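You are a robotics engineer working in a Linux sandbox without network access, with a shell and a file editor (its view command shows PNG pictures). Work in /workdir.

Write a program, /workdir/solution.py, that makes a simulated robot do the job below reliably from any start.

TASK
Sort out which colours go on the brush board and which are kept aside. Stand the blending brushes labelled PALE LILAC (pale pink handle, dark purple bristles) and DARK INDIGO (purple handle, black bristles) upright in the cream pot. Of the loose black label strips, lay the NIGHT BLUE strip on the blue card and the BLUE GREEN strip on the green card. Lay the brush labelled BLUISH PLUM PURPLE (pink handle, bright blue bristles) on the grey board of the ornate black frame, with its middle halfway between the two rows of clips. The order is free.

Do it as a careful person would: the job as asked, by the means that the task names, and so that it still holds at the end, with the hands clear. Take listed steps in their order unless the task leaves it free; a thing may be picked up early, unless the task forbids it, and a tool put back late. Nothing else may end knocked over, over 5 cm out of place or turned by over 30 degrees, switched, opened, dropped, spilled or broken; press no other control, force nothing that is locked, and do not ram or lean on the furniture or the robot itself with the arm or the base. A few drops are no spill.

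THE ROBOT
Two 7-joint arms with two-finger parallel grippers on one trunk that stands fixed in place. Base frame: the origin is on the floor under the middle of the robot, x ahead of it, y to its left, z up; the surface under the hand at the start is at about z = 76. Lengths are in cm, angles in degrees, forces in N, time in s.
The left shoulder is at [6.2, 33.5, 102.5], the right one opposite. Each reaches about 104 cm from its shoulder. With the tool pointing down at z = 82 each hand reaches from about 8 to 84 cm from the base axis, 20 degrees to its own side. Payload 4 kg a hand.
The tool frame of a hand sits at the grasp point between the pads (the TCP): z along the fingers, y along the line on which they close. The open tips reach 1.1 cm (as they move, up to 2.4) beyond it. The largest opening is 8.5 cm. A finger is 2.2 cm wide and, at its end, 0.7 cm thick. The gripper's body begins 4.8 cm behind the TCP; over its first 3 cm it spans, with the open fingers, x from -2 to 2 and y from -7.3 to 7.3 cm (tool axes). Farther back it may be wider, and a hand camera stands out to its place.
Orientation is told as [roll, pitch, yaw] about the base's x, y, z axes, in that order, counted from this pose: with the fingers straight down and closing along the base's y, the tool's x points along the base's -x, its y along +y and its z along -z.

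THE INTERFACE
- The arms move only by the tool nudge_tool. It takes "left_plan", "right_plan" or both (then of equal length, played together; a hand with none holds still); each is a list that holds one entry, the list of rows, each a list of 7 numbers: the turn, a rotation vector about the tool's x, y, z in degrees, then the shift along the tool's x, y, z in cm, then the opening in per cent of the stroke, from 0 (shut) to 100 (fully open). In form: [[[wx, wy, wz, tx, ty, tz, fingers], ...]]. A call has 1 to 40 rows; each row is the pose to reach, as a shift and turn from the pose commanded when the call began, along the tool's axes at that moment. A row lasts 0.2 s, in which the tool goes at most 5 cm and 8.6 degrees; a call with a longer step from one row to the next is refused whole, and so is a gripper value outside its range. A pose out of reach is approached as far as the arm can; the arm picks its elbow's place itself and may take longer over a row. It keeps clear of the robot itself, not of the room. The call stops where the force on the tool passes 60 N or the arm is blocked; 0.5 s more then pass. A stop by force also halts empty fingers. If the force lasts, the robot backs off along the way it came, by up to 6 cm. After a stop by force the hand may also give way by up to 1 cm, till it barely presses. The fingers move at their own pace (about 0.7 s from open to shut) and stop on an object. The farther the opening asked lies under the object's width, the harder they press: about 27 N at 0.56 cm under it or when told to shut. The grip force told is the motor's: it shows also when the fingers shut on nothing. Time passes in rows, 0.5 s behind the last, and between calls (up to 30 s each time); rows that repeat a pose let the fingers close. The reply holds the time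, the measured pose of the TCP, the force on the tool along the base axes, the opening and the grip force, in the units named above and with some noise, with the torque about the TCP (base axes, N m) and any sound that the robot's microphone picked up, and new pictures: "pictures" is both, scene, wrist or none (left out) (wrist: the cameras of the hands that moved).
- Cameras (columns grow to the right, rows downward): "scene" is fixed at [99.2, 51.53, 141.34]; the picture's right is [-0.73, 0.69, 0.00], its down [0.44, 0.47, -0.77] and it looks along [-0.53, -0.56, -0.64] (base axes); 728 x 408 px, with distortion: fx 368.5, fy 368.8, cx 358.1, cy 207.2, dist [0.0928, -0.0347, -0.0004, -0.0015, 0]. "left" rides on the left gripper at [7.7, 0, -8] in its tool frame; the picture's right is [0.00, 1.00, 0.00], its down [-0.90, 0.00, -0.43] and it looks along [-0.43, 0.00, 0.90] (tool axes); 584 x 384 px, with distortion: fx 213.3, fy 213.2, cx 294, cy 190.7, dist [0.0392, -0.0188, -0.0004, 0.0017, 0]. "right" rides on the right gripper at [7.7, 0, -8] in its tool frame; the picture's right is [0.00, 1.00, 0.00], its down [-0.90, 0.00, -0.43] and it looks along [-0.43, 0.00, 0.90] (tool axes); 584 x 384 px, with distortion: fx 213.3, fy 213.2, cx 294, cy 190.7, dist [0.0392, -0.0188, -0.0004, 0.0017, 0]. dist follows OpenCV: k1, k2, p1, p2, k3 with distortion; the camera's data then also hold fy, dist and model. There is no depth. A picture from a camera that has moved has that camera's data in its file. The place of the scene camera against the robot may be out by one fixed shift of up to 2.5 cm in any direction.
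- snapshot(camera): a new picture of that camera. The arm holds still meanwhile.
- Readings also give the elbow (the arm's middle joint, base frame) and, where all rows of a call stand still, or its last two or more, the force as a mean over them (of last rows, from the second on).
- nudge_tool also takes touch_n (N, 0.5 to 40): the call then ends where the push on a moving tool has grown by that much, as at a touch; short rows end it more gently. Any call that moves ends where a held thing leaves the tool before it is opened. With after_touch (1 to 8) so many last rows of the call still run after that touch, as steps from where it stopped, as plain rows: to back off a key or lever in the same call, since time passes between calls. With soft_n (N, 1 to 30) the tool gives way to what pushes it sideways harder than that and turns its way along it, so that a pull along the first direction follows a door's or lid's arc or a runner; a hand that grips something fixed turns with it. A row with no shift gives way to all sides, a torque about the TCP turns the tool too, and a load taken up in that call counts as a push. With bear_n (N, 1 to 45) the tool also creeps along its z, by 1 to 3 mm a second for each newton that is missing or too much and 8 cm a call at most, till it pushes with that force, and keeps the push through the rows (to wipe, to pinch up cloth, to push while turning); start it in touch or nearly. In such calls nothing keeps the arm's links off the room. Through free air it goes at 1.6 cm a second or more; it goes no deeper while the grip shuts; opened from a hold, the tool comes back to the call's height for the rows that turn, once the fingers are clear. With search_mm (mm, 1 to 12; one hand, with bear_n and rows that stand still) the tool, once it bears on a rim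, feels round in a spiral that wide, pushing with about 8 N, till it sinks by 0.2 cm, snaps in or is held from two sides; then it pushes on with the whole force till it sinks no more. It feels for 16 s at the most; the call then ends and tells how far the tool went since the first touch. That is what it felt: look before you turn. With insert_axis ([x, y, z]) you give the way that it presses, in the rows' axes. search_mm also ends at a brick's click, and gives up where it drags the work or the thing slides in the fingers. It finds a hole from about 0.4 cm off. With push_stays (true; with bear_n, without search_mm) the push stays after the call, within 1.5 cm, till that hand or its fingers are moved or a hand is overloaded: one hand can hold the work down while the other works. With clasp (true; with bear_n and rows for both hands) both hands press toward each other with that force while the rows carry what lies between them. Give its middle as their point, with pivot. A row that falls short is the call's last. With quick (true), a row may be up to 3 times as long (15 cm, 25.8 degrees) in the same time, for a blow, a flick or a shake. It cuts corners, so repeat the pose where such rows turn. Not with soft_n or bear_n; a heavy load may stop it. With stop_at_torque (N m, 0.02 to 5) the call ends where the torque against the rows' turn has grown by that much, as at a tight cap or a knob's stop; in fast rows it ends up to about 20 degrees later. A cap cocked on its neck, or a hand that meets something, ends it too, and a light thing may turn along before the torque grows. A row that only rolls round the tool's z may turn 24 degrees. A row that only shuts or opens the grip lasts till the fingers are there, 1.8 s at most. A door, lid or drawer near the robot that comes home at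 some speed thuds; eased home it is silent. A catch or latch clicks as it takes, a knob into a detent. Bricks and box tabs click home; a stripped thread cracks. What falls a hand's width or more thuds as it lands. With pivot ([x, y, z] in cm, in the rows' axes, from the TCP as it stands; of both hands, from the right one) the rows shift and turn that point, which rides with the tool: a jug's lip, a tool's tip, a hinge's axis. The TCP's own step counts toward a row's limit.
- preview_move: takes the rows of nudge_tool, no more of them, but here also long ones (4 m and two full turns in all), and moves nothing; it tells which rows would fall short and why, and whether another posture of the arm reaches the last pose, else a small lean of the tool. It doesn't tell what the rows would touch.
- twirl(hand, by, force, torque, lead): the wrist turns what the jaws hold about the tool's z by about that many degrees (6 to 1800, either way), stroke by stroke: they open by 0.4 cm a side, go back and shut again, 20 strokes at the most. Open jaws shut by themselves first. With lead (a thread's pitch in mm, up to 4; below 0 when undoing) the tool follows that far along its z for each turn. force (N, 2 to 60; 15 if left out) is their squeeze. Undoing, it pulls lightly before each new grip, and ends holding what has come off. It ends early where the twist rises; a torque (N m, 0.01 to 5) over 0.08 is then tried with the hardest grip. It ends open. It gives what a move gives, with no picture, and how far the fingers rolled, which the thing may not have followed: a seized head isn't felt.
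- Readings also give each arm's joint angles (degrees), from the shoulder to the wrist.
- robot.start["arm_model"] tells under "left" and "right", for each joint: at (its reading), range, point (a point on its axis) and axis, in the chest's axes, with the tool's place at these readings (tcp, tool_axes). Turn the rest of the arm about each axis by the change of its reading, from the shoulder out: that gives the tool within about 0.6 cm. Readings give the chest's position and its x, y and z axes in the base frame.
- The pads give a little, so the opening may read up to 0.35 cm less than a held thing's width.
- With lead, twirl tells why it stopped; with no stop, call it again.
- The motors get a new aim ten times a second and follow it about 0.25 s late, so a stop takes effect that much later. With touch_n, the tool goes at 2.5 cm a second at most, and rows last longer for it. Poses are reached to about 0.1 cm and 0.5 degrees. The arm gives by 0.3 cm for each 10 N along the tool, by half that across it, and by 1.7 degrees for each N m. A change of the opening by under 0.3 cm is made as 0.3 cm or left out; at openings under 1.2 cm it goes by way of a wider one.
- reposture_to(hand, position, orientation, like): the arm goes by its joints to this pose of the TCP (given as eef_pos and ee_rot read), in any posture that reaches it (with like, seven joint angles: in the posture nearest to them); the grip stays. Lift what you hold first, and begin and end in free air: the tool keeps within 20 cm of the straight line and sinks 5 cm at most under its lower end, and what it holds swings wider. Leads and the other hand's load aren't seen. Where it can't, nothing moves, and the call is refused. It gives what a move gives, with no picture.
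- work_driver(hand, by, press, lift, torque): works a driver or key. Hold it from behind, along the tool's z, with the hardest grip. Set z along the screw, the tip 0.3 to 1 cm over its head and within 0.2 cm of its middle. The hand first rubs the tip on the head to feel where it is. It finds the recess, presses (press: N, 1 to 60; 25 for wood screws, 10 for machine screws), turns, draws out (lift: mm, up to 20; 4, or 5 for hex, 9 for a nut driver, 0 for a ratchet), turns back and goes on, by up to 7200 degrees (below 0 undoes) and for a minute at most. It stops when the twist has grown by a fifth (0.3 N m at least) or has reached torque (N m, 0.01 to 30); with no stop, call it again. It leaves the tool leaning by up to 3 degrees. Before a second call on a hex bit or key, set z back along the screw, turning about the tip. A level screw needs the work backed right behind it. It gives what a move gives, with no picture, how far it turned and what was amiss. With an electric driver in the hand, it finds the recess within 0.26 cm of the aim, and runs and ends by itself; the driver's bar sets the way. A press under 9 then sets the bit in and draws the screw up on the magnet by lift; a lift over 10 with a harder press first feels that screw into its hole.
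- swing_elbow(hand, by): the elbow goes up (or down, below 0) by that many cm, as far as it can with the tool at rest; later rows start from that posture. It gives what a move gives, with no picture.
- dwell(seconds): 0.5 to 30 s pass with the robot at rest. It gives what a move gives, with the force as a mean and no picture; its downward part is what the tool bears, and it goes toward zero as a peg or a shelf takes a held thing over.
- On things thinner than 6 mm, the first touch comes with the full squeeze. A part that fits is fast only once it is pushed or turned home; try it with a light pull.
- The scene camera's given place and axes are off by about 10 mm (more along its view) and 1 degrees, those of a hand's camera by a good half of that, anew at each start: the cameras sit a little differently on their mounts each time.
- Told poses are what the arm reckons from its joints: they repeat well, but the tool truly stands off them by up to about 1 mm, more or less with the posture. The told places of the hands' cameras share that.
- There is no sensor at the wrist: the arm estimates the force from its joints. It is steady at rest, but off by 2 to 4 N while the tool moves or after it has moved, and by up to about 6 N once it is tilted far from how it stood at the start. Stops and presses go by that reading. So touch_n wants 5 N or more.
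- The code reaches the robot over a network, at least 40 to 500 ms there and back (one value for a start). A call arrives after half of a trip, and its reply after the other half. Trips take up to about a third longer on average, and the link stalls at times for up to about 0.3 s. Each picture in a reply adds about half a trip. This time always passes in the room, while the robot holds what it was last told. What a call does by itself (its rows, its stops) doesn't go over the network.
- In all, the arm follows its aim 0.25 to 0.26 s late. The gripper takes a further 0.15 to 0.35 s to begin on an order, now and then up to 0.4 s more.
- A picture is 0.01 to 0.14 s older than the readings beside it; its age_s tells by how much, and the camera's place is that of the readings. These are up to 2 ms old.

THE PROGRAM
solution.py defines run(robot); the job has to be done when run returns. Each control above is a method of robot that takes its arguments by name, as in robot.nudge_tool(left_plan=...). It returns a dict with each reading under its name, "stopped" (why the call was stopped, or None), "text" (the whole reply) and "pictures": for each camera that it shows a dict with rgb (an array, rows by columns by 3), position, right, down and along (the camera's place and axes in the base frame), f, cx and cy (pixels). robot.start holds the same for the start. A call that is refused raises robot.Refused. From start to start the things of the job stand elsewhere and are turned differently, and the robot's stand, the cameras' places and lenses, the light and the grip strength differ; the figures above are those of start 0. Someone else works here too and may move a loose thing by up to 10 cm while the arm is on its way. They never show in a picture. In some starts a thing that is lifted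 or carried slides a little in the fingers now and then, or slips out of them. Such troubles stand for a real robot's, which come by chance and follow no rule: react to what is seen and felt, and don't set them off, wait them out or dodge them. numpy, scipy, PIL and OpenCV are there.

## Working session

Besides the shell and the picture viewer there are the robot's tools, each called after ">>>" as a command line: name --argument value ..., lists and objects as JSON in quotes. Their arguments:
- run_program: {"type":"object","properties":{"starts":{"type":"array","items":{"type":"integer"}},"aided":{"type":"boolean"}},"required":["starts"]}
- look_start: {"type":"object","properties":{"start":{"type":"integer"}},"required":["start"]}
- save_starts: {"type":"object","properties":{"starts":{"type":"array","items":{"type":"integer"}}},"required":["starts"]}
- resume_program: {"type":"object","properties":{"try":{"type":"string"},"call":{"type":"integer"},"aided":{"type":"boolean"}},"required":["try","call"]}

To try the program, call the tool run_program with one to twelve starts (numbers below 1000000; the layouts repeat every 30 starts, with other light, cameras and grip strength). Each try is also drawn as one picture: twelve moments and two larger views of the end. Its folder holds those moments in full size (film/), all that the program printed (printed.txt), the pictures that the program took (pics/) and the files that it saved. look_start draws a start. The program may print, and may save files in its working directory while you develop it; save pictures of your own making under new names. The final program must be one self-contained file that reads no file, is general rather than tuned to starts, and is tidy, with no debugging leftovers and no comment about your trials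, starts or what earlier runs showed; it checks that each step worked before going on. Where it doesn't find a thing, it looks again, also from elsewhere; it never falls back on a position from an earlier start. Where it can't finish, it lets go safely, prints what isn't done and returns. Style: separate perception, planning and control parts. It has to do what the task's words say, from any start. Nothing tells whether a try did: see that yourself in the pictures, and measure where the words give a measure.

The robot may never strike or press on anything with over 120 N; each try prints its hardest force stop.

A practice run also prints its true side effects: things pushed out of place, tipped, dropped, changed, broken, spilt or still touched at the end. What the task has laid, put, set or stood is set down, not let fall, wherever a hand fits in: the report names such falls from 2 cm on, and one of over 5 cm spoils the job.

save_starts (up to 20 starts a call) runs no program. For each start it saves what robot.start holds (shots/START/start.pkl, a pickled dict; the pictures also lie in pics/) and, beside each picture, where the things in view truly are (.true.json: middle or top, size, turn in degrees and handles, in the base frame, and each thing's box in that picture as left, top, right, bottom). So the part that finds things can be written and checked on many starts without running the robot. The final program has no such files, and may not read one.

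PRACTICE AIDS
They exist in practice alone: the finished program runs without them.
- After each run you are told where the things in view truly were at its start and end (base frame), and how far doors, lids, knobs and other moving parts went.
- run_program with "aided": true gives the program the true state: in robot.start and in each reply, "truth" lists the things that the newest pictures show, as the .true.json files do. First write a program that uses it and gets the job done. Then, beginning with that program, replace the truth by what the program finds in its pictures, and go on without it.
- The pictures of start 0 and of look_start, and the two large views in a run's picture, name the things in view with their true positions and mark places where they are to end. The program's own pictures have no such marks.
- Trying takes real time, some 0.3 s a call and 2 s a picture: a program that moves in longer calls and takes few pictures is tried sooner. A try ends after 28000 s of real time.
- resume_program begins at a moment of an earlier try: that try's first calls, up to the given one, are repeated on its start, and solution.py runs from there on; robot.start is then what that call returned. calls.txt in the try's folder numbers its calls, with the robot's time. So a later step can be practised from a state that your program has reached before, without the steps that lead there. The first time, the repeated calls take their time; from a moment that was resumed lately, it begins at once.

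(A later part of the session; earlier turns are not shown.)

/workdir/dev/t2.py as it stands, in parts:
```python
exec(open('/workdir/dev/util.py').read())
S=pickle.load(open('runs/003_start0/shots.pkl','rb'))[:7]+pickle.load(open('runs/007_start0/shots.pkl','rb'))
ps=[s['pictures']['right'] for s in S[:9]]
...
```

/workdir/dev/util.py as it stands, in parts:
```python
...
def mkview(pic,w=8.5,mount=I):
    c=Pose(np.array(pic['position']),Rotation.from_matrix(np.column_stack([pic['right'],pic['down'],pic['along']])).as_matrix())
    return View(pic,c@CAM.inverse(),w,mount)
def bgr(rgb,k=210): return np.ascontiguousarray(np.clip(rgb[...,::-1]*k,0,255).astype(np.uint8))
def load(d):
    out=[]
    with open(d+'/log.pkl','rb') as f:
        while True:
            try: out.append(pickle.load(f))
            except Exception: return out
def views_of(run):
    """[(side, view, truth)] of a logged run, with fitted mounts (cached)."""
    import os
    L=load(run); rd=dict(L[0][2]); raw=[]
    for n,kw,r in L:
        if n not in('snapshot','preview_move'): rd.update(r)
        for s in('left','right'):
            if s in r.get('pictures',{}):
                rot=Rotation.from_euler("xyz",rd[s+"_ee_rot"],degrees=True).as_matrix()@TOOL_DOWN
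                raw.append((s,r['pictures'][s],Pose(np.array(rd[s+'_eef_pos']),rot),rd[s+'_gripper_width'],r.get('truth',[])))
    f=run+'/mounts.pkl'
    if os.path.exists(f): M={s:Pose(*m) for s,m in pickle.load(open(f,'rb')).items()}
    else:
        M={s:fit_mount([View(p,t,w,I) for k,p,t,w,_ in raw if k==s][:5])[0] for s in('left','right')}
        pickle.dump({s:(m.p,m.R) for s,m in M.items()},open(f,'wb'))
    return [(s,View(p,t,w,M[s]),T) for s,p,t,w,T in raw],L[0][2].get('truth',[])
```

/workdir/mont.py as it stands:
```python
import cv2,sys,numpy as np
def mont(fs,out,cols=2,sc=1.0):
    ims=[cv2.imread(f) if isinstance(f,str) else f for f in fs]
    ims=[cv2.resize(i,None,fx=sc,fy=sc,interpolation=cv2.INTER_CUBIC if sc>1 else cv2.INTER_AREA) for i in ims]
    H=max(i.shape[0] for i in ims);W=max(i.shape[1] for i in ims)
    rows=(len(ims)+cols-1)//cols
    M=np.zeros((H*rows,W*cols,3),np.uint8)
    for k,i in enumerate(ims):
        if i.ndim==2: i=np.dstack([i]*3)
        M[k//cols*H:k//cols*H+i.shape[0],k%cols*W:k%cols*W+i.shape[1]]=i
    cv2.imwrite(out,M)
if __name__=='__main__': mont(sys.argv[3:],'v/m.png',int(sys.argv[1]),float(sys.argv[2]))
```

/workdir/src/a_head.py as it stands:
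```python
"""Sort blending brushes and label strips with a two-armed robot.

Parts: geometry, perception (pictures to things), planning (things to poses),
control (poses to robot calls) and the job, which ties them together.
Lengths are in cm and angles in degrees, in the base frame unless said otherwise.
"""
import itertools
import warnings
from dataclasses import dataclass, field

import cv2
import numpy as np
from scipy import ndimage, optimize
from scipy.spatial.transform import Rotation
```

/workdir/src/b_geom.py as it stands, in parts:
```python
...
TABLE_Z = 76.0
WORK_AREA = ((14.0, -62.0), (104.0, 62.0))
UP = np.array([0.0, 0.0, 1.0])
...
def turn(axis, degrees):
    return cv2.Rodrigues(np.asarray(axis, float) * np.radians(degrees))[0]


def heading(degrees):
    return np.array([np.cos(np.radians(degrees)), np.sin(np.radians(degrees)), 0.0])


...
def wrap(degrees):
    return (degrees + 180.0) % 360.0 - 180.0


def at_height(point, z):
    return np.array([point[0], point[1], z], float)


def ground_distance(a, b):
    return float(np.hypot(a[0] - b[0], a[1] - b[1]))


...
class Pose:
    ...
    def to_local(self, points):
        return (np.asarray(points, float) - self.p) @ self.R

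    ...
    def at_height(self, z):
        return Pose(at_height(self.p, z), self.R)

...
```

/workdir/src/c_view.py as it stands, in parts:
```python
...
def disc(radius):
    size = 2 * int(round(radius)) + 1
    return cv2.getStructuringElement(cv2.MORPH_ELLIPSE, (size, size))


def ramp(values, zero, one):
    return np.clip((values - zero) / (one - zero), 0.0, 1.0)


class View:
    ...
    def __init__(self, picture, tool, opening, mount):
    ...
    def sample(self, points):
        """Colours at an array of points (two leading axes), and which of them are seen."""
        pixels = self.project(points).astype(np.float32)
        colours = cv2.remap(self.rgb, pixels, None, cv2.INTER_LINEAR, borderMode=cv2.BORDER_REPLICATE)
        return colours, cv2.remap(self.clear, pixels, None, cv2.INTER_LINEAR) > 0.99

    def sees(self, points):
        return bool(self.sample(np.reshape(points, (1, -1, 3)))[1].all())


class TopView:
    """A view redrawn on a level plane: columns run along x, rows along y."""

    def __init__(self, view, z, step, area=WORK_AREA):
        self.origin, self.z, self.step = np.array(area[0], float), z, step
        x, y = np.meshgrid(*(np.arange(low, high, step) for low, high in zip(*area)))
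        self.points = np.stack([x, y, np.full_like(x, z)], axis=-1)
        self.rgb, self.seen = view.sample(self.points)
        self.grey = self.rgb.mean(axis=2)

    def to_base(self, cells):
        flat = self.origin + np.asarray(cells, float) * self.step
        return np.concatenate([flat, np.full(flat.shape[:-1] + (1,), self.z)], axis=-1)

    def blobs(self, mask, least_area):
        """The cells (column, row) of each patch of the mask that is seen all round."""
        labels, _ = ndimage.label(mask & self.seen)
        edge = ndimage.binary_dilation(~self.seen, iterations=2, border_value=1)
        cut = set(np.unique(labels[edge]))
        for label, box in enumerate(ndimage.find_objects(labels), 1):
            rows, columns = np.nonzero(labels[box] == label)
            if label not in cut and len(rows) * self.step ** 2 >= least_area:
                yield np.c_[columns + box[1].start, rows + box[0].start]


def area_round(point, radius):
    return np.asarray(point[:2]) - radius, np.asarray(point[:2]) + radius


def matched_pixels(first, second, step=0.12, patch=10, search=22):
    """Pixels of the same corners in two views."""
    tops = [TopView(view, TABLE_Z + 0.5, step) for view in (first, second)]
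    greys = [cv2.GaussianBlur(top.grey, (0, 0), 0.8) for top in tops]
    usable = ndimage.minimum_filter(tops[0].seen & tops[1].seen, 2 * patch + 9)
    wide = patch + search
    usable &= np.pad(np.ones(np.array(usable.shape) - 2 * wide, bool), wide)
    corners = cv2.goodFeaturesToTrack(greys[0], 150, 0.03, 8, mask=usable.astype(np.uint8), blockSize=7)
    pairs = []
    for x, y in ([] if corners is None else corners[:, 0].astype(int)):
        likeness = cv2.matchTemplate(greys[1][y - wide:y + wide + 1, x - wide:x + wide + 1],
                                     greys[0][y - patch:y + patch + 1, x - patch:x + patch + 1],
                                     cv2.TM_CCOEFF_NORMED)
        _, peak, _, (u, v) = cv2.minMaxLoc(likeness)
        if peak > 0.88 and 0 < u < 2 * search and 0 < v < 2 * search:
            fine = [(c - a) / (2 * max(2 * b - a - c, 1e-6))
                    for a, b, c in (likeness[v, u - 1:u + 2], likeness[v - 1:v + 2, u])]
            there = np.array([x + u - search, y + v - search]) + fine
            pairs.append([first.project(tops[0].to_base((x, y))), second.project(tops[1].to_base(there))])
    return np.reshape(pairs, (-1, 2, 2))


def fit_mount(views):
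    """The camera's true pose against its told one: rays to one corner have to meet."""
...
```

```bash
cd /workdir; cat > src/d_things.py <<'E'
# ======================================================================
# Perception: things
# ======================================================================


@dataclass(frozen=True)
class Colour:
    """Ranges of hue, saturation and value."""

    hue: tuple
    saturation: tuple
    value: tuple

    def covers(self, rgb):
        hue, saturation, value = np.moveaxis(cv2.cvtColor(np.float32(rgb), cv2.COLOR_RGB2HSV), -1, 0)
        return (((hue - self.hue[0]) % 360 <= self.hue[1] - self.hue[0])
                & (saturation >= self.saturation[0]) & (saturation <= self.saturation[1])
                & (value >= self.value[0]) & (value <= self.value[1]))


PINK = Colour((285, 335), (0.08, 0.45), (0.45, 2.0))
PURPLE = Colour((240, 285), (0.2, 1.0), (0.25, 2.0))
DARK_PURPLE = Colour((285, 345), (0.28, 0.8), (0.15, 0.6))
BLACK = Colour((0, 360), (0.0, 0.45), (0.0, 0.38))
BRIGHT_BLUE = Colour((205, 230), (0.55, 1.0), (0.4, 1.2))
CARD_BLUE = Colour((185, 213), (0.08, 0.35), (0.45, 1.4))
CARD_GREEN = Colour((85, 135), (0.11, 0.45), (0.4, 1.3))
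SHADED_CREAM = Colour((25, 80), (0.05, 0.27), (0.1, 0.75))
TABLE_WHITE = Colour((0, 360), (0.0, 0.08), (0.62, 2.0))

BRUSH_LENGTH = 14.9
HANDLE_OUTLINE = np.array([  # place along the brush from its middle, and half the width there
    [-7.45, -7.15, -6.45, -5.45, -4.15, -2.95, -1.95, -0.95, 0.05, 1.55, 3.55],
    [0.1, 0.42, 0.68, 0.87, 0.95, 0.88, 0.73, 0.53, 0.4, 0.3, 0.3]])
HANDLE_HEIGHT = 0.5
FOOT = np.array([-BRUSH_LENGTH / 2, 0.0, HANDLE_HEIGHT])
NECK = np.array([2.0, 0.0, HANDLE_HEIGHT])
HEAD = np.array([5.6, 0.0, 1.5])
STRIP_WIDTH = 0.9
STRIP_Z = TABLE_Z + 0.12
LETTER_HEIGHT = 0.47
LETTER_PITCH = 0.415
POT_RADIUS = 4.45
POT_WALL = 0.35
RIM_Z = TABLE_Z + 10.0
POT_FLOOR_Z = TABLE_Z + 0.6
BOARD_Z = TABLE_Z + 0.9


@dataclass(eq=False)
class Thing:
    """Something seen: its middle, the bearing of its length, and how well it matched."""

    middle: np.ndarray
    direction: float
    size: tuple
    score: float = 0.0

    @property
    def pose(self):
        return Pose(self.middle, turn(UP, self.direction))

    def corners(self, margin=0.0):
        half = np.array([*self.size, 0.0]) / 2 + [margin, margin, 0.0]
        return self.pose.to_base(half * [[1, 1, 0], [-1, 1, 0], [-1, -1, 0], [1, -1, 0]])

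    def depth_of(self, points):
        """How far the points lie inside the outline; below zero, outside it."""
        return (np.array(self.size) / 2 - np.abs(self.pose.to_local(points)[..., :2])).min(axis=-1)

    def adjusted(self, along=0.0, across=0.0, degrees=0.0):
        return replace(self, middle=self.pose.to_base([along, across, 0.0]), direction=self.direction + degrees)


def grid(half_length, half_width, step, z=0.0):
    x, y = np.meshgrid(*(step * np.arange(-round(h / step), round(h / step) + 1) for h in (half_length, half_width)))
    return np.stack([x, y, np.full_like(x, z)], axis=-1)


def peaks(top, response, least, apart):
    """The cells (row, column) where the response peaks, the strongest first."""
    highest = ndimage.maximum_filter(response, 2 * int(apart / top.step) + 1)
    cells = np.argwhere((response >= highest) & (response > least))
    return sorted(map(tuple, cells), key=lambda cell: -response[cell])


def pattern_peaks(top, image, pattern, radius, directions, least):
    """Middles and directions at which a pattern of weights fits the top view's image."""
    offsets = grid(radius, radius, top.step)
    best, best_direction = np.zeros_like(image), np.zeros_like(image)
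    for direction in directions:
        response = cv2.filter2D(image, -1, pattern(offsets @ turn(UP, direction)), borderType=cv2.BORDER_CONSTANT)
        best_direction[response > best] = direction
        np.maximum(best, response, out=best)
    return [(top.points[cell], float(best_direction[cell])) for cell in peaks(top, best, least, 0.6)[:40]]


def balanced(inside, outside):
    return np.float32(inside / inside.sum() - outside / outside.sum())


def refined(thing, rate):
    """The thing shifted and turned a little, to where it rates best."""
    simplex = np.vstack([np.zeros(3), np.diag([0.3, 0.15, 2.0])])
    best = optimize.minimize(lambda x: -rate(thing.adjusted(*x)), simplex[0], method="Nelder-Mead",
                             bounds=[(-1.5, 1.5), (-1.5, 1.5), (-10, 10)],
                             options={"initial_simplex": simplex, "xatol": 0.02, "fatol": 1e-3})
    return replace(thing.adjusted(*best.x), score=-best.fun)


def distinct(things, margin):
    """The things, best first, without those whose middle lies on a better one."""
    kept = []
    for thing in sorted(things, key=lambda thing: -thing.score):
        if all(other.depth_of(thing.middle) < margin for other in kept):
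            kept.append(thing)
    return kept


def best_of(things):
    return max(things, key=lambda thing: thing.score, default=None)


# ---------------------------------------------------------------- brushes

def handle_tint(rgb):
    """How pink or purple the colours are, from 0 to 1."""
    return ramp(np.minimum(rgb[..., 2], (rgb[..., 0] + rgb[..., 2]) / 2) - rgb[..., 1], 0.03, 0.18)


def handle_pattern(points):
    along, across = points[..., 0], np.abs(points[..., 1])
    beyond = np.maximum(across - np.interp(along, *HANDLE_OUTLINE), FOOT[0] - along)
    label = (across < 0.5) & (along > -7.1) & (along < -0.2)
    before_head = along < 3.3
    return balanced(ramp(beyond, 0.1, -0.1) * ~label * before_head,
                    ramp(np.abs(beyond - 0.4), 0.35, 0.15) * before_head)


@functools.lru_cache(maxsize=None)
def find_handles(view):
    """All lying brushes with a pink or purple handle."""
    points = grid(8.4, 1.8, 0.1, HANDLE_HEIGHT)
    weights = handle_pattern(points)
    points, weights = points[weights != 0][None], weights[weights != 0]

    def rate(brush):
        colours, seen = view.sample(brush.pose.to_base(points))
        return float(np.sum(weights * handle_tint(colours) * seen))

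    top = TopView(view, TABLE_Z + HANDLE_HEIGHT, 0.2)
    rough = pattern_peaks(top, handle_tint(top.rgb) * top.seen, handle_pattern, 8.4, range(0, 360, 4), 0.25)
    rough = [Thing(at_height(middle, TABLE_Z), direction, (BRUSH_LENGTH, 2.6)) for middle, direction in rough]
    fitted = [refined(brush, rate) for brush in rough]
    return [brush for brush in distinct(fitted, 0.3)
            if brush.score > 0.3 and view.sees(brush.pose.to_base(np.linspace(FOOT, HEAD, 8)))]


def has_handle(view, brush, colour):
    colours, _ = view.sample(brush.pose.to_base(grid(5.0, 0.4, 0.1, HANDLE_HEIGHT) - [2.0, 0.0, 0.0]))
    tint = handle_tint(colours)
    return np.sum(tint * colour.covers(colours)) > 0.5 * np.sum(tint)


def bristle_share(view, brush, colour):
    colours, _ = view.sample(brush.pose.to_base(grid(1.3, 0.9, 0.1) + HEAD))
    return float(colour.covers(colours).mean())


def find_brush(view, handle, bristles):
    brushes = [replace(brush, score=brush.score * share) for brush in find_handles(view)
               if has_handle(view, brush, handle) and (share := bristle_share(view, brush, bristles)) > 0.35]
    return best_of(brushes)


# ---------------------------------------------------------------- strips

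def strip_pattern(points):
    along, beyond = np.abs(points[..., 0]) < 2.8, np.abs(points[..., 1]) - STRIP_WIDTH / 2
    return balanced(ramp(beyond, 0.05, -0.1) * along, ramp(np.abs(beyond - 0.3), 0.3, 0.15) * along)


def measure_strip(view, strip):
    """The strip fitted to its long edges and its ends, or None if it is no loose black strip."""
    edges = np.array([[(x, y, 0.0) for x in np.linspace(-2.6, 2.6, 40)] for y in (-0.54, 0.54, -0.36, 0.36)])

    def edge_contrast(fit):
        grey = view.sample(fit.pose.to_base(edges))[0].mean(axis=(1, 2))
        return float(grey[:2].mean() - grey[2:].mean())

    strip, step = refined(strip, edge_contrast), 0.025
    points = grid(7.0, 0.33, step)
    profile = ndimage.gaussian_filter1d(view.sample(strip.pose.to_base(points))[0].mean(axis=2).min(axis=0), 2)
    beside = view.sample(strip.pose.to_base(edges[:2] * [1.0, 1.35, 1.0]))[0]
    ground, centre = np.median(beside.mean(axis=2)), len(profile) // 2
    black = np.median(profile[centre - 80:centre + 80])
    if black > 0.72 * ground or ground < 0.45 or handle_tint(beside).mean(axis=1).min() > 0.15:
        return None
    runs, _ = ndimage.label(ndimage.binary_closing(profile < (ground + black) / 2, iterations=4))
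    if not runs[centre]:
        return None
    slope, ends = np.gradient(profile), []
    for cell, sign in zip(np.flatnonzero(runs == runs[centre])[[0, -1]], (-1, 1)):
        near = slice(max(cell - 8, 0), cell + 9)
        ends.append(np.average(points[0, near, 0], weights=np.maximum(sign * slope[near], 1e-6) ** 2))
    strip = replace(strip.adjusted(along=np.mean(ends)), size=(ends[1] - ends[0], STRIP_WIDTH))
    colour = view.sample(strip.pose.to_base(grid(2.0, 0.3, 0.1)))[0].mean(axis=(0, 1))
    return strip if 4.5 < strip.size[0] < 9.5 and np.ptp(colour) < 0.16 and view.sees(strip.corners(0.2)) else None


@functools.lru_cache(maxsize=None)
def find_strips(view):
    """All loose black strips, whatever they read."""
    top = TopView(view, STRIP_Z, 0.15)
    ground = cv2.morphologyEx(top.grey, cv2.MORPH_CLOSE, disc(1.2 / top.step))
    dark = ramp(top.grey / np.maximum(ground, 0.01), 0.9, 0.6) * (ground > 0.5) * top.seen
    dark *= np.ptp(top.rgb, axis=2) < 0.2
    rough = pattern_peaks(top, dark, strip_pattern, 3.2, range(0, 180, 6), 0.5)
    strips = [measure_strip(view, Thing(middle, direction, (6.0, STRIP_WIDTH))) for middle, direction in rough]
    return distinct([strip for strip in strips if strip], 0.0)


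@functools.lru_cache(maxsize=None)
def lettering(text, width, step):
    """The text drawn as on a strip, and the columns that each of its words takes."""
    font, canvas = cv2.FONT_HERSHEY_COMPLEX, np.zeros((160, 90 * len(text)), np.uint8)
    cv2.putText(canvas, text, (20, 120), font, 3.0, 255, 5)
    x, y, w, h = cv2.boundingRect(canvas)
    size = round(width / step), round(LETTER_HEIGHT / step)
    ink = cv2.resize(np.float32(canvas[y:y + h, x:x + w]) / 255, size, interpolation=cv2.INTER_AREA)
    ink = np.pad(ink, [(round(0.05 / step),) * 2, (round(0.25 / step),) * 2])
    words, _ = ndimage.label(ndimage.binary_dilation(ink.any(axis=0), iterations=round(0.1 / step)))
    return ink, [span for span, in ndimage.find_objects(words)]


def reads_as(view, strip, text):
    """How well the worst word of the text matches the strip's print, from -1 to 1."""
    step = 0.025

    def strokes(image, blur):
        smooth = ndimage.gaussian_filter(image, blur / step, mode="nearest")
        return smooth - ndimage.gaussian_filter1d(smooth, 0.25 / step, axis=1, mode="nearest")

    grey = view.sample(strip.pose.to_base(grid(strip.size[0] / 2 - 0.2, 0.36, step)))[0].mean(axis=2)
    printed = strokes(np.pad(grey, [(0, 0), (12, 12)], mode="edge"), 0.025)
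    blur = 0.8 * np.linalg.norm(view.camera.p - strip.middle) / view.focal[0]
    matches = [(-1.0, -1.0)]
    for stretch, image in itertools.product(np.arange(0.93, 1.075, 0.012), (printed, printed[::-1, ::-1].copy())):
        ink, words = lettering(text, stretch * LETTER_PITCH * len(text), step)
        if ink.shape[1] <= image.shape[1]:
            ink = strokes(ink, blur)
            _, whole, _, (x, y) = cv2.minMaxLoc(cv2.matchTemplate(image, ink, cv2.TM_CCOEFF_NORMED))
            under = image[y:y + ink.shape[0], x:x + ink.shape[1]]
            matches.append((whole, min(np.corrcoef(under[:, w].ravel(), ink[:, w].ravel())[0, 1] for w in words)))
    return float(max(matches)[1])


# ---------------------------------------------------------------- cards, pot and board

def rectangle_round(top, cells):
    middle, (length, width), direction = cv2.minAreaRect(np.float32(cells))
    if length < width:
        length, width, direction = width, length, direction + 90.0
    return Thing(top.to_base(middle), direction, (length * top.step, width * top.step), len(cells) * top.step ** 2)


def find_card(view, colour):
    top = TopView(view, TABLE_Z, 0.15)
    mask = np.uint8(colour.covers(cv2.GaussianBlur(top.rgb, (0, 0), 1.5)) & top.seen)
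    mask = cv2.morphologyEx(mask, cv2.MORPH_OPEN, disc(0.6 / top.step))
    mask = cv2.morphologyEx(mask, cv2.MORPH_CLOSE, disc(1.0 / top.step))
    cards = [rectangle_round(top, cells) for cells in top.blobs(mask > 0, 60.0)]
    return best_of(card for card in cards if card.size[0] < 20.0 and card.score > 0.75 * np.prod(card.size))


def rim_contrast(view, pot):
    """By how much most of the rim that is seen is brighter than the pot's inside."""
    ring = np.array([heading(angle) for angle in range(0, 360, 4)])
    radii = POT_RADIUS - POT_WALL + np.array([0.2, 0.08, -0.12, -0.3])
    colours, seen = view.sample(pot.middle + radii[:, None, None] * ring)
    contrast = np.sort((np.array([0.5, 0.5, -0.5, -0.5]) @ colours.mean(axis=2))[seen.all(axis=0)])
    return float(contrast[len(contrast) // 8:-len(contrast) // 4].mean()) if len(contrast) > 18 else 0.0


def find_pot(view):
    """The pot, with the middle of its rim."""
    top = TopView(view, RIM_Z, 0.15)
    cream = np.float32(SHADED_CREAM.covers(cv2.GaussianBlur(top.rgb, (0, 0), 1.5)) & top.seen)
    radius = np.linalg.norm(grid(5.0, 5.0, top.step), axis=2) - (POT_RADIUS - POT_WALL)
    filled = cv2.filter2D(cream, -1, np.float32(radius < 0) / np.sum(radius < 0))
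    edged = cv2.filter2D(top.grey, -1, balanced(np.abs(radius - 0.17) < 0.17, np.abs(radius + 0.25) < 0.2))
    rough = [Thing(top.points[cell], 0.0, (2 * POT_RADIUS,) * 2)
             for cell in peaks(top, edged * (filled > 0.35), 0.08, 1.0)[:4]]
    pot = best_of(refined(pot, functools.partial(rim_contrast, view)) for pot in rough)
    return pot if pot and pot.score > 0.1 else None


def find_board(view):
    """The grey board, as the biggest patch that the black frame runs round."""
    top = TopView(view, BOARD_Z + 0.5, 0.2)
    black = cv2.morphologyEx(np.uint8(top.grey < 0.4) & top.seen, cv2.MORPH_CLOSE, disc(0.6 / top.step))
    black = cv2.morphologyEx(black, cv2.MORPH_OPEN, disc(0.9 / top.step))
    boards = [rectangle_round(top, cells) for cells in top.blobs(black == 0, 400.0, whole=False)]

    def framed(board):
        corners = board.corners(1.0)
        colours, seen = view.sample(np.linspace(corners, np.roll(corners, 1, axis=0), 20))
        return np.mean((colours.mean(axis=2) < 0.4) & seen) > 0.55

    return best_of(board for board in boards if board.size[0] < 50.0 and framed(board))


def find_lane(view):
    """The part of the board between the two rows of clips; its length runs along the rows."""
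    board, step = find_board(view), 0.1
    if not board:
        return None
    points = grid(board.size[0] / 2 - 1.5, board.size[1] / 2 - 1.5, step)
    colours, seen = view.sample(board.pose.to_base(points))
    grey = np.uint8(np.clip(150 * cv2.GaussianBlur(colours.mean(axis=2), (0, 0), 1.0), 0, 255))
    marks = cv2.absdiff(grey, cv2.medianBlur(grey, 51)) > 14
    coloured = ndimage.binary_opening(np.ptp(colours, axis=2) > 0.25)
    marks &= seen & (cv2.dilate(np.uint8(coloured), disc(2.5 / step)) == 0)
    lanes = []
    for axis, places in enumerate((points[0, :, 0], points[:, 0, 1])):
        counts = ndimage.gaussian_filter1d(marks.sum(axis=axis) * step, 0.7 / step, mode="constant")
        first = np.argmax(counts)
        second = np.argmax(counts * (np.abs(places - places[first]) > 6.0))
        between = counts[min(first, second):max(first, second) + 1]
        middle = board.pose.to_base(np.eye(3)[axis] * (places[first] + places[second]) / 2)
        size = board.size[1 - axis], abs(places[first] - places[second])
        lanes.append(Thing(at_height(middle, BOARD_Z), board.direction + 90.0 * (1 - axis), size,
                           counts[second] - 2 * np.median(between)))
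    return best_of(lane for lane in lanes if lane.score > 0.8)


E
python3 - <<'E'
import re
p='/workdir/src/a_head.py'; s=open(p).read()
s=s.replace("import itertools","import functools\nimport itertools").replace("dataclass, field","dataclass, replace"); open(p,'w').write(s)
p='/workdir/src/c_view.py'; s=open(p).read()
s=s.replace('''    def blobs(self, mask, least_area):
        """The cells (column, row) of each patch of the mask that is seen all round."""''','''    def blobs(self, mask, least_area, whole=True):
        """The cells (column, row) of each patch of the mask; with `whole`, of those seen all round."""''').replace("cut = set(np.unique(labels[edge]))","cut = set(np.unique(labels[edge])) if whole else ()"); open(p,'w').write(s)
E
cat > dev/ev.py <<'E'
exec(open('/workdir/dev/util.py').read())
from multiprocessing import Pool
cv2.setNumThreads(1)
def err(t,T,k='centre'):
    d=t.middle[:2]-np.array(T[k][:2]); return d
def one(run):
    V,T0=views_of(run); rows=[]
    for i,(s,v,_) in enumerate(V):
        T=T0; t0=time.time()
        def rec(n,t,tt,k='centre',ang=None):
            c=np.array(tt[k]); d=np.linalg.norm(v.camera.p-c)
            if t is None:
                if v.sees(c+grid(5,5,2.5).reshape(-1,3)): rows.append((n,run,i,d,None))
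            else: rows.append((n,run,i,d,[*err(t,tt,k),0 if ang is None else wrap(t.direction-ang),*t.size,t.score]))
        for n,k,h,b in(('lilac',0,PINK,DARK_PURPLE),('indigo',2,PURPLE,BLACK),('plum',7,PINK,BRIGHT_BLUE)): rec(n,find_brush(v,h,b),T[k],ang=T[k]['yaw'])
        rec('pot',find_pot(v),T[1]); rec('blue',find_card(v,CARD_BLUE),T[4]); rec('green',find_card(v,CARD_GREEN),T[6]); rec('lane',find_lane(v),T[8],'top')
        S=find_strips(v); TS=[t for t in T if t['name']=='label strip']
        for j,tt in enumerate(TS):
            m=[x for x in S if ground_distance(x.middle,tt['centre'])<1]
            rec('strip%d'%min(j,2),m[0] if m else None,tt)
        for x in S:
            if all(ground_distance(x.middle,tt['centre'])>=1 for tt in TS): rows.append(('extra',run,i,0,[*x.middle[:2],x.direction,*x.size,x.score]))
        rows.append(('time',run,i,0,[0,0,0,0,0,time.time()-t0]))
    return rows
if __name__=='__main__':
    R=sum(Pool(6).map(one,sys.argv[1:]),[])
    np.set_printoptions(precision=2,suppress=True,linewidth=200)
    for n in sorted({r[0] for r in R}):
        A=np.array([r[4] for r in R if r[0]==n and r[4]])
        print(n,len(A),'miss',[(r[1][-2:],r[2],int(r[3])) for r in R if r[0]==n and not r[4]][:14])
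        ok=np.hypot(A[:,0],A[:,1])<1
        if ok.any(): print('   min',A[ok].min(0),'med',np.median(A[ok],0),'max',A[ok].max(0))
        for r in [r for r in R if r[0]==n and r[4] and np.hypot(*r[4][:2])>=1][:8]: print('   BAD',r[1][-2:],r[2],int(r[3]),np.array(r[4]))
E
nproc; time python3 dev/ev.py runs/012*
```

```text
2
blue 20 miss [('t6', 0, 48), ('t6', 8, 44)]
   min [ -0.22  -0.3    0.    14.36  10.19 140.92] med [ -0.05  -0.04   0.    14.69  10.44 149.51] max [  0.07   0.22   0.    15.01  10.67 155.25]
extra 183 miss []
   BAD t3 0 0 [ 93.84  -8.44 174.64   4.86   0.9    0.21]
   BAD t3 0 0 [ 66.15 -45.17  90.08   9.38   0.9    0.11]
   BAD t3 1 0 [ 94.12  -8.09 171.98   4.7    0.9    0.13]
   BAD t3 1 0 [54.58  9.88 93.52  8.76  0.9   0.13]
   BAD t3 1 0 [100.82   1.9    1.65   5.16   0.9    0.13]
   BAD t3 2 0 [ 59.44  -0.94 174.85   5.53   0.9    0.34]
   BAD t3 2 0 [ 50.46  22.64 132.33   4.75   0.9    0.1 ]
   BAD t3 4 0 [ 59.12  -0.89 175.5    5.48   0.9    0.38]
green 17 miss [('t3', 12, 42)]
   min [ -0.3   -0.2    0.    14.53  10.27 148.16] med [ -0.03  -0.03   0.    14.7   10.41 151.49] max [  0.15   0.34   0.    14.79  10.52 153.94]
indigo 37 miss [('t7', 11, 38)]
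   min [-0.14 -0.34 -0.49 14.9   2.6   0.52] med [-0.01 -0.02  0.33 14.9   2.6   0.71] max [ 0.32  0.3   1.9  14.9   2.6   0.9 ]
   BAD t7 5 32 [ 8.34  1.79 95.94 14.9   2.6   0.13]
   BAD t9 8 60 [-0.03  5.13 19.49 14.9   2.6   0.14]
lane 20 miss [('t3', 11, 57), ('t4', 11, 53), ('t4', 14, 61), ('t9', 11, 54), ('t9', 14, 62)]
   min [ 0.15 -0.41  0.   24.2  10.4   3.12] med [ 0.62 -0.15  0.   24.7  10.65  3.63] max [ 0.8   0.5   0.   26.2  11.4   4.97]
   BAD t3 4 39 [-1.8   0.    0.   25.2  14.8   4.61]
   BAD t3 6 29 [-1.3   0.6   0.   25.2  14.8   3.53]
   BAD t4 3 37 [-1.4   0.1   0.   26.2  15.    3.73]
   BAD t4 4 40 [-1.4   0.    0.   25.6  15.    4.42]
   BAD t6 4 41 [-1.35 -0.1   0.   25.8  14.9   5.8 ]
   BAD t7 4 42 [-1.45 -0.2   0.   25.6  14.9   5.74]
   BAD t7 6 30 [-1.2   0.6   0.   26.   15.    3.46]
   BAD t9 3 37 [-1.9  -0.    0.   26.4  14.8   3.14]
lilac 11 miss [('t3', 0, 55), ('t3', 4, 37), ('t3', 11, 40), ('t4', 4, 41), ('t4', 11, 37), ('t6', 4, 37), ('t6', 8, 44), ('t6', 11, 43), ('t7', 0, 54), ('t7', 4, 35), ('t9', 0, 57), ('t9', 4, 41), ('t9', 7, 22), ('t9', 8, 51)]
   min [-0.22 -0.35 -1.36 14.9   2.6   0.38] med [-0.07  0.04 -0.09 14.9   2.6   0.43] max [ 0.14  0.48  0.43 14.9   2.6   0.55]
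plum 29 miss [('t6', 11, 38)]
   min [-0.17 -0.23 -0.74 14.9   2.6   0.39] med [ 0.05  0.01 -0.04 14.9   2.6   0.52] max [ 0.48  0.36  0.78 14.9   2.6   0.71]
pot 26 miss [('t7', 13, 56)]
   min [-0.21 -0.32  0.    8.9   8.9   0.28] med [-0.01  0.1   0.    8.9   8.9   0.33] max [0.07 0.47 0.   8.9  8.9  0.44]
strip0 35 miss []
   min [-0.47 -0.6   0.    6.51  0.9   0.18] med [ 0.01 -0.05  0.    6.59  0.9   0.36] max [0.23 0.25 0.   6.87 0.9  0.68]
strip1 41 miss []
   min [-0.44 -0.43  0.    7.33  0.9   0.21] med [ 0.   -0.02  0.    7.45  0.9   0.36] max [0.24 0.47 0.   7.64 0.9  0.7 ]
strip2 141 miss [('t9', 14, 26)]
   min [-0.38 -0.55  0.    6.87  0.9   0.21] med [-0.01 -0.04  0.    7.16  0.9   0.35] max [0.16 0.44 0.   7.93 0.9  0.71]
time 71 miss []
   min [0.   0.   0.   0.   0.   2.63] med [0.   0.   0.   0.   0.   5.87] max [0.   0.   0.   0.   0.   6.81]
real	1m25.238s
user	2m43.052s
sys	0m5.248s
```

```bash
cd /workdir; cat > dev/t3.py <<'E'
exec(open('dev/util.py').read())
V,T=views_of('runs/012_start9')
seen={}
for s,v,TT in V:
    for t in TT:
        if 'strip' not in t['name']: seen[(t['name'],tuple(t.get('centre',t.get('top'))))]=t
for k in sorted(seen): print(k,seen[k].get('size'),seen[k].get('yaw'),seen[k].get('foot_top_z'))
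ims=[]
for i in (6,7):
    v=V[i][1]; top=TopView(v,77.4 if i==6 else 76.5,0.05,((55,2),(95,36)) if i==6 else((50,-26),(90,8))); ims.append(bgr(top.rgb))
    if i==7:
        ims.append(bgr(np.dstack([handle_tint(top.rgb)]*3),255))
        for b in find_handles(v): print(np.round(b.middle,1),round(b.direction),round(b.score,2),has_handle(v,b,PINK),bristle_share(v,b,DARK_PURPLE))
mont(ims,'v/m.png',3,0.75)
E
python3 dev/t3.py
```

```text
('adhesive clip', (53.1, -44.8, 76.5)) [1.6, 2.4, 0.1] -10.0 [76.4, 76.6]
('adhesive clip', (55.6, -48.0, 76.5)) [1.6, 2.4, 0.1] -110.0 [76.4, 76.6]
('adhesive clip', (55.7, -41.8, 76.5)) [1.6, 2.4, 0.1] -78.0 [76.4, 76.6]
('blank card', (29.3, -12.7, 76.0)) [10.5, 14.8, 0.0] -126.0 [76.0, 76.0]
('blank card', (38.1, -35.1, 76.0)) [10.5, 14.8, 0.0] -36.0 [76.0, 76.0]
('blending brush', (62.2, -17.9, 77.2)) [14.9, 2.6, 2.4] 4.0 [76.0, 78.3]
('blending brush', (62.5, -2.9, 77.2)) [14.9, 2.5, 2.4] 9.0 [76.0, 78.3]
('blending brush', (62.6, -12.3, 77.2)) [14.9, 2.6, 2.4] 1.0 [76.0, 78.3]
('blending brush', (62.8, -9.4, 77.2)) [14.9, 2.4, 2.4] -1.0 [76.0, 78.3]
('blending brush', (62.9, -15.3, 77.2)) [14.9, 2.3, 2.4] 5.0 [76.0, 78.3]
('blending brush', (63.7, -6.0, 77.2)) [14.9, 2.5, 2.4] -5.0 [76.0, 78.3]
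('blending brush', (64.4, -20.3, 77.2)) [14.9, 2.3, 2.4] 7.0 [76.0, 78.3]
('blending brush', (67.2, 9.5, 78.1)) [14.9, 2.3, 2.4] -1.0 [76.9, 79.3]
('blending brush', (67.9, 13.0, 78.1)) [14.9, 2.3, 2.4] 2.0 [76.9, 79.3]
('board middle', (79.5, 19.0, 76.9)) [23.0, 8.0] -90.0 None
('brush pot', (32.8, 23.5, 81.0)) [9.0, 8.8, 10.0] -115.0 [76.0, 86.0]
('clip tray', (54.5, -45.0, 76.8)) [11.0, 7.5, 1.6] -90.0 [76.0, 77.6]
('fifth lower clip tongue', (70.7, 12.9, 77.6)) None None None
('first lower clip tongue', (70.4, 28.4, 77.6)) None None None
('fourth lower clip tongue', (70.6, 16.6, 77.6)) None None None
('label tape cassette', (75.8, -49.0, 78.4)) [5.0, 4.0, 1.6] -90.0 [77.6, 79.2]
('loose clip tongue', (55.7, -41.7, 77.1)) None None None
('next key', (68.3, -47.8, 80.2)) None None None
('ornate picture frame', (76.1, 19.0, 76.9)) [38.1, 54.3, 2.0] -90.0 [75.9, 78.0]
('print key', (68.3, -51.5, 80.2)) None None None
('second lower clip tongue', (70.5, 24.4, 77.6)) None None None
('sixth lower clip tongue', (70.4, 9.3, 77.6)) None None None
('third lower clip tongue', (70.5, 20.5, 77.6)) None None None
[ 64.2 -20.2  76. ] 7 0.91 False 0.0
[ 62.1 -17.8  76. ] 5 0.89 False 0.0
[ 62.7 -15.3  76. ] 5 0.76 False 0.0
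[62.5 -9.3 76. ] -1 0.68 True 0.0
[ 62.5 -12.2  76. ] 1 0.67 True 0.0
[66.1 10.4 76. ] 6 0.51 False 0.005847953216374269
[63.5 -5.9 76. ] 355 0.5 True 0.0
[ 55.4 -15.9  76. ] 185 0.42 False 0.0
[55.1 -9.2 76. ] 179 0.38 False 0.0
[ 54.3 -12.4  76. ] 181 0.38 False 0.0
```

View /workdir/v/m.png

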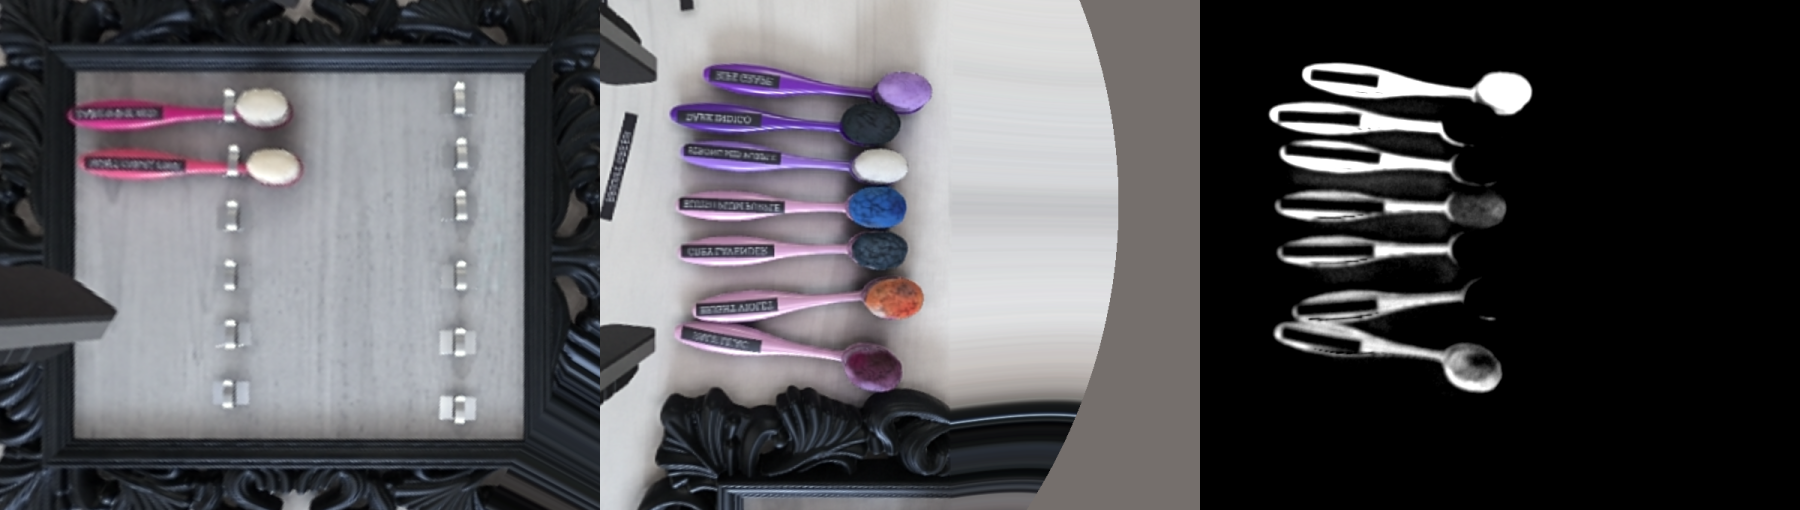

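```bash
cd /workdir; cat > dev/ed.py <<'E'
def sub(path,old,new):
    s=open('/workdir/'+path).read(); assert s.count(old)==1,(path,s.count(old),old[:60]); open('/workdir/'+path,'w').write(s.replace(old,new))
def between(path,a,b,new):
    s=open('/workdir/'+path).read(); i=s.index(a); j=s.index(b,i+1) if b else len(s); open('/workdir/'+path,'w').write(s[:i]+new+s[j:])
E
python3 - <<'E'
exec(open('/workdir/dev/ed.py').read())
between('src/c_view.py','    def __init__(self, view, z, step, area=WORK_AREA):','        x, y = np.meshgrid','''    def __init__(self, view, z, step, area=None):
        area = view.footprint(z) if area is None else area
        self.origin, self.z, self.step = np.array(area[0], float), z, step
''')
sub('src/c_view.py','''        return bool(self.sample(np.reshape(points, (1, -1, 3)))[1].all())
''','''        return bool(self.sample(np.reshape(points, (1, -1, 3)))[1].all())

    def footprint(self, z):
        """The part of the work area, at height z, that the picture shows steeply enough."""
        rows, columns = self.clear.shape
        rays = self.rays(np.array(list(itertools.product(np.linspace(0, columns, 9), np.linspace(0, 0.85 * rows, 7)))))
        spots = self.camera.p + rays * (self.camera.p[2] - z) / np.maximum(-rays[:, 2:], 0.48)
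        spots = np.clip(spots[:, :2], *WORK_AREA)
        return spots.min(axis=0) - 1.0, spots.max(axis=0) + 1.0
''')
between('src/c_view.py','def area_round','def matched_pixels','')
f='src/d_things.py'
sub(f,"rgb[..., 1], 0.03, 0.18)","rgb[..., 1], 0.04, 0.14)")
between(f,"    before_head = along","\n\n@functools","""    weight = (along < 3.3) * np.where(along > -0.5, 2.0, 1.0)
    return balanced(ramp(beyond, 0.1, -0.1) * ~label * weight, ramp(np.abs(beyond - 0.4), 0.35, 0.15) * weight ** 2)
""")
between(f,"    marks = cv2.absdiff","        first = np.argmax","""    marks = ramp(np.float32(cv2.absdiff(grey, cv2.medianBlur(grey, 51))), 8.0, 35.0) * seen
    lanes = []
    for axis, places in enumerate((points[0, :, 0], points[:, 0, 1])):
        bands = [band.sum(axis=axis) * step for band in np.array_split(marks, 5, axis=axis)]
        counts = np.median(ndimage.gaussian_filter1d(bands, 0.6 / step, mode="constant"), axis=0)
""")
sub(f,"lane.score > 0.8","lane.score > 0.1")
sub(f,"""    if black > 0.72 * ground or ground < 0.45 or handle_tint(beside).mean(axis=1).min() > 0.15:
""","""    plain = (beside.mean(axis=2) > 0.55) & (np.ptp(beside, axis=2) < 0.26) & (handle_tint(beside) < 0.1)
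    if black > 0.72 * ground or plain.mean() < 0.6:
""")
E
sed -i 's/Pool(6)/Pool(2)/' dev/ev.py; time python3 dev/ev.py runs/012*
cat > dev/ev_read.py <<'E'
exec(open('/workdir/dev/util.py').read())
NAMES={(65.8,-33.6):'NIGHT',(61.2,-30.6):'BLUEG',(49.2,-28.7):'LIGHT',(52.4,-30.2):'RUST',(55.2,-29.1):'BERRY',(51,-15):'BRIGHT'}
D=[]
for run in sys.argv[1:]:
    V,T=views_of(run); off=np.array(T[0]['centre'])-[62.5,-2.9,77.2]
    for i,(s,v,_) in enumerate(V):
        for x in find_strips(v):
            n=[n for k,n in NAMES.items() if ground_distance(x.middle-off,k)<1]; d=v.camera.to_local(x.middle)[2]
            if d<34: D.append((n[0] if n else 'other',d,v,x,run[-2:],i))
def report():
  for lo,hi in((0,15),(15,21),(21,27),(27,34)):
    print(lo,hi)
    for text,n in(('NIGHT BLUE','NIGHT'),('BLUE GREEN','BLUEG')):
        R=[(reads_as(v,x,text),m) for m,d,v,x,*_ in D if lo<=d<hi]
        print('  ',n,'pos',np.round(sorted(r for r,m in R if m==n),2)[:12],'neg',[(round(r,2),m) for r,m in sorted(R)[::-1] if m!=n][:4])
report()
E
python3 dev/ev_read.py runs/012*
```

```text
blue 20 miss [('t6', 0, 48), ('t6', 8, 44)]
   min [ -0.22  -0.29   0.    14.36  10.19 141.03] med [ -0.06  -0.03   0.    14.69  10.44 149.55] max [  0.06   0.23   0.    14.99  10.67 155.11]
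extra 71 miss []
   BAD t3 0 0 [ 93.85  -8.44 173.36   4.84   0.9    0.21]
   BAD t3 0 0 [ 66.25 -45.23  89.95   9.49   0.9    0.11]
   BAD t3 1 0 [ 94.11  -8.12 172.23   4.68   0.9    0.13]
   BAD t3 1 0 [100.82   1.89   1.73   5.14   0.9    0.13]
   BAD t3 4 0 [ 64.07  47.19 177.33   7.21   0.9    0.11]
   BAD t3 6 0 [ 63.7   47.09 177.52   6.87   0.9    0.11]
   BAD t3 9 0 [54.71  7.82 95.31  4.76  0.9   0.15]
   BAD t3 9 0 [ 55.14 -35.72  -0.58   7.11   0.9    0.12]
green 17 miss [('t3', 12, 42)]
   min [ -0.3   -0.19   0.    14.54  10.27 148.32] med [ -0.03  -0.03   0.    14.7   10.4  151.45] max [  0.15   0.34   0.    14.83  10.52 154.03]
indigo 35 miss [('t7', 11, 38)]
   min [-0.08 -0.33 -0.9  14.9   2.6   0.53] med [ 0.13 -0.    0.6  14.9   2.6   0.78] max [ 0.61  0.31  2.59 14.9   2.6   0.94]
lane 18 miss [('t3', 11, 57), ('t4', 11, 53), ('t4', 14, 61), ('t9', 11, 54), ('t9', 14, 62)]
   BAD t3 0 69 [-2.03 -0.2   0.   24.4  15.    0.41]
   BAD t3 3 37 [-1.8  -0.15  0.   26.2  14.2   1.36]
   BAD t3 4 39 [-1.8  -0.04  0.   25.4  14.7   1.49]
   BAD t3 6 29 [-1.3   0.63  0.   25.4  14.9   1.25]
   BAD t4 0 62 [-1.41  0.3   0.   25.4  15.2   0.87]
   BAD t4 3 37 [-1.25  0.1   0.   26.4  14.9   1.46]
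   BAD t4 4 40 [-1.19 -0.13  0.   25.6  14.6   1.47]
   BAD t4 6 31 [-1.12  0.13  0.   24.6  15.    1.2 ]
lilac 26 miss [('t4', 4, 41), ('t4', 11, 37), ('t6', 4, 37), ('t9', 7, 22)]
   min [-0.24 -0.52 -2.93 14.9   2.6   0.32] med [ 0.01  0.04  0.11 14.9   2.6   0.55] max [ 0.52  0.56  2.01 14.9   2.6   0.75]
plum 27 miss [('t4', 2, 58), ('t6', 11, 38), ('t9', 2, 58)]
   min [-0.15 -0.21 -0.75 14.9   2.6   0.41] med [ 0.13  0.01 -0.11 14.9   2.6   0.7 ] max [ 0.84  0.36  0.75 14.9   2.6   0.89]
pot 26 miss [('t7', 13, 56)]
   min [-0.22 -0.32  0.    8.9   8.9   0.28] med [-0.01  0.1   0.    8.9   8.9   0.33] max [0.08 0.47 0.   8.9  8.9  0.44]
strip0 35 miss []
   min [-0.46 -0.6   0.    6.51  0.9   0.18] med [ 0.01 -0.05  0.    6.58  0.9   0.36] max [0.23 0.25 0.   6.86 0.9  0.68]
strip1 41 miss []
   min [-0.45 -0.43  0.    7.32  0.9   0.21] med [-0.   -0.02  0.    7.46  0.9   0.36] max [0.24 0.47 0.   7.64 0.9  0.7 ]
strip2 141 miss [('t9', 14, 26)]
   min [-0.38 -0.55  0.    6.87  0.9   0.21] med [-0.01 -0.04  0.    7.16  0.9   0.35] max [0.16 0.44 0.   7.93 0.9  0.71]
time 71 miss []
   min [0.   0.   0.   0.   0.   0.37] med [0.   0.   0.   0.   0.   1.51] max [0.   0.   0.   0.   0.   2.52]
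0 15
   NIGHT pos [0.07 0.09 0.13 0.15 0.21] neg [(0.38, 'BLUEG'), (0.36, 'BLUEG'), (0.27, 'BERRY'), (0.23, 'BLUEG')]
   BLUEG pos [0.3  0.31 0.38 0.4  0.47] neg [(0.37, 'NIGHT'), (0.36, 'NIGHT'), (0.35, 'NIGHT'), (0.31, 'NIGHT')]
15 21
   NIGHT pos [0.59] neg [(0.41, 'BLUEG'), (0.36, 'BERRY'), (0.29, 'RUST'), (0.25, 'BERRY')]
   BLUEG pos [0.61] neg [(0.57, 'NIGHT'), (0.33, 'BERRY'), (0.33, 'BERRY'), (0.25, 'other')]
21 27
   NIGHT pos [0.58 0.61 0.64 0.64] neg [(0.55, 'other'), (0.5, 'LIGHT'), (0.5, 'LIGHT'), (0.49, 'LIGHT')]
   BLUEG pos [0.36 0.46] neg [(0.67, 'NIGHT'), (0.66, 'NIGHT'), (0.62, 'NIGHT'), (0.58, 'NIGHT')]
27 34
   NIGHT pos [0.49 0.59 0.6 ] neg [(0.52, 'BLUEG'), (0.51, 'BLUEG'), (0.5, 'BLUEG'), (0.49, 'LIGHT')]
   BLUEG pos [0.27 0.43 0.51 0.54 0.57 0.61 0.61] neg [(0.69, 'NIGHT'), (0.66, 'NIGHT'), (0.64, 'NIGHT'), (0.55, 'BERRY')]
real	1m5.710s
user	1m48.186s
sys	0m1.504s
```

```bash
cd /workdir; cat > dev/t3.py <<'E'
import sys
sys.argv=['','runs/012_start7','runs/012_start9']
exec(open('dev/ev_read.py').read().replace('\nreport()',''))
S=pickle.load(open('runs/003_start0/shots.pkl','rb'))[:7]
ps=[s['pictures']['right'] for s in S]; m,n=fit_mount([mkview(p) for p in ps])
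for p in ps:
    v=mkview(p,8.5,m)
    for x in find_strips(v):
        n=[n for k,n in NAMES.items() if ground_distance(x.middle,k)<1]
        if n: D.append((n[0],v.camera.to_local(x.middle)[2],v,x))
ims=[]
for name,text,k in (('NIGHT','NIGHT BLUE',3),('BLUEG','BLUE GREEN',3),('BRIGHT','BRIGHT GREEN',1)):
    for n,d,v,x,*_ in sorted([r for r in D if r[0]==name],key=lambda r:r[1])[:k]:
        g=v.sample(x.pose.to_base(grid(4,0.6,0.01)))[0].mean(2)[::-1]
        if heading(x.direction)[1]>0: g=g[::-1,::-1]
        ims.append(np.uint8(np.clip((g-0.2)*450,0,255))); print(n,d)
    ims.append(np.uint8(255*np.pad(lettering(text,.415*len(text),0.01)[0],[(30,0),(60,0)])))
mont(ims,'v/m.png',2,1)
E
python3 dev/t3.py
```

```text
Traceback (most recent call last):
  File "/workdir/dev/t3.py", line 5, in <module>
    ps=[s['pictures']['right'] for s in S]; m,n=fit_mount([mkview(p) for p in ps])
                                                ~~~~~~~~~^^^^^^^^^^^^^^^^^^^^^^^^^
  File "/workdir/src/c_view.py", line 140, in fit_mount
    pairs = matched_pixels(first, second)
  File "/workdir/src/c_view.py", line 117, in matched_pixels
    usable = ndimage.minimum_filter(tops[0].seen & tops[1].seen, 2 * patch + 9)
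                                    ~~~~~~~~~~~~~^~~~~~~~~~~~~~
ValueError: operands could not be broadcast together with shapes (602,389) (399,231) 
```

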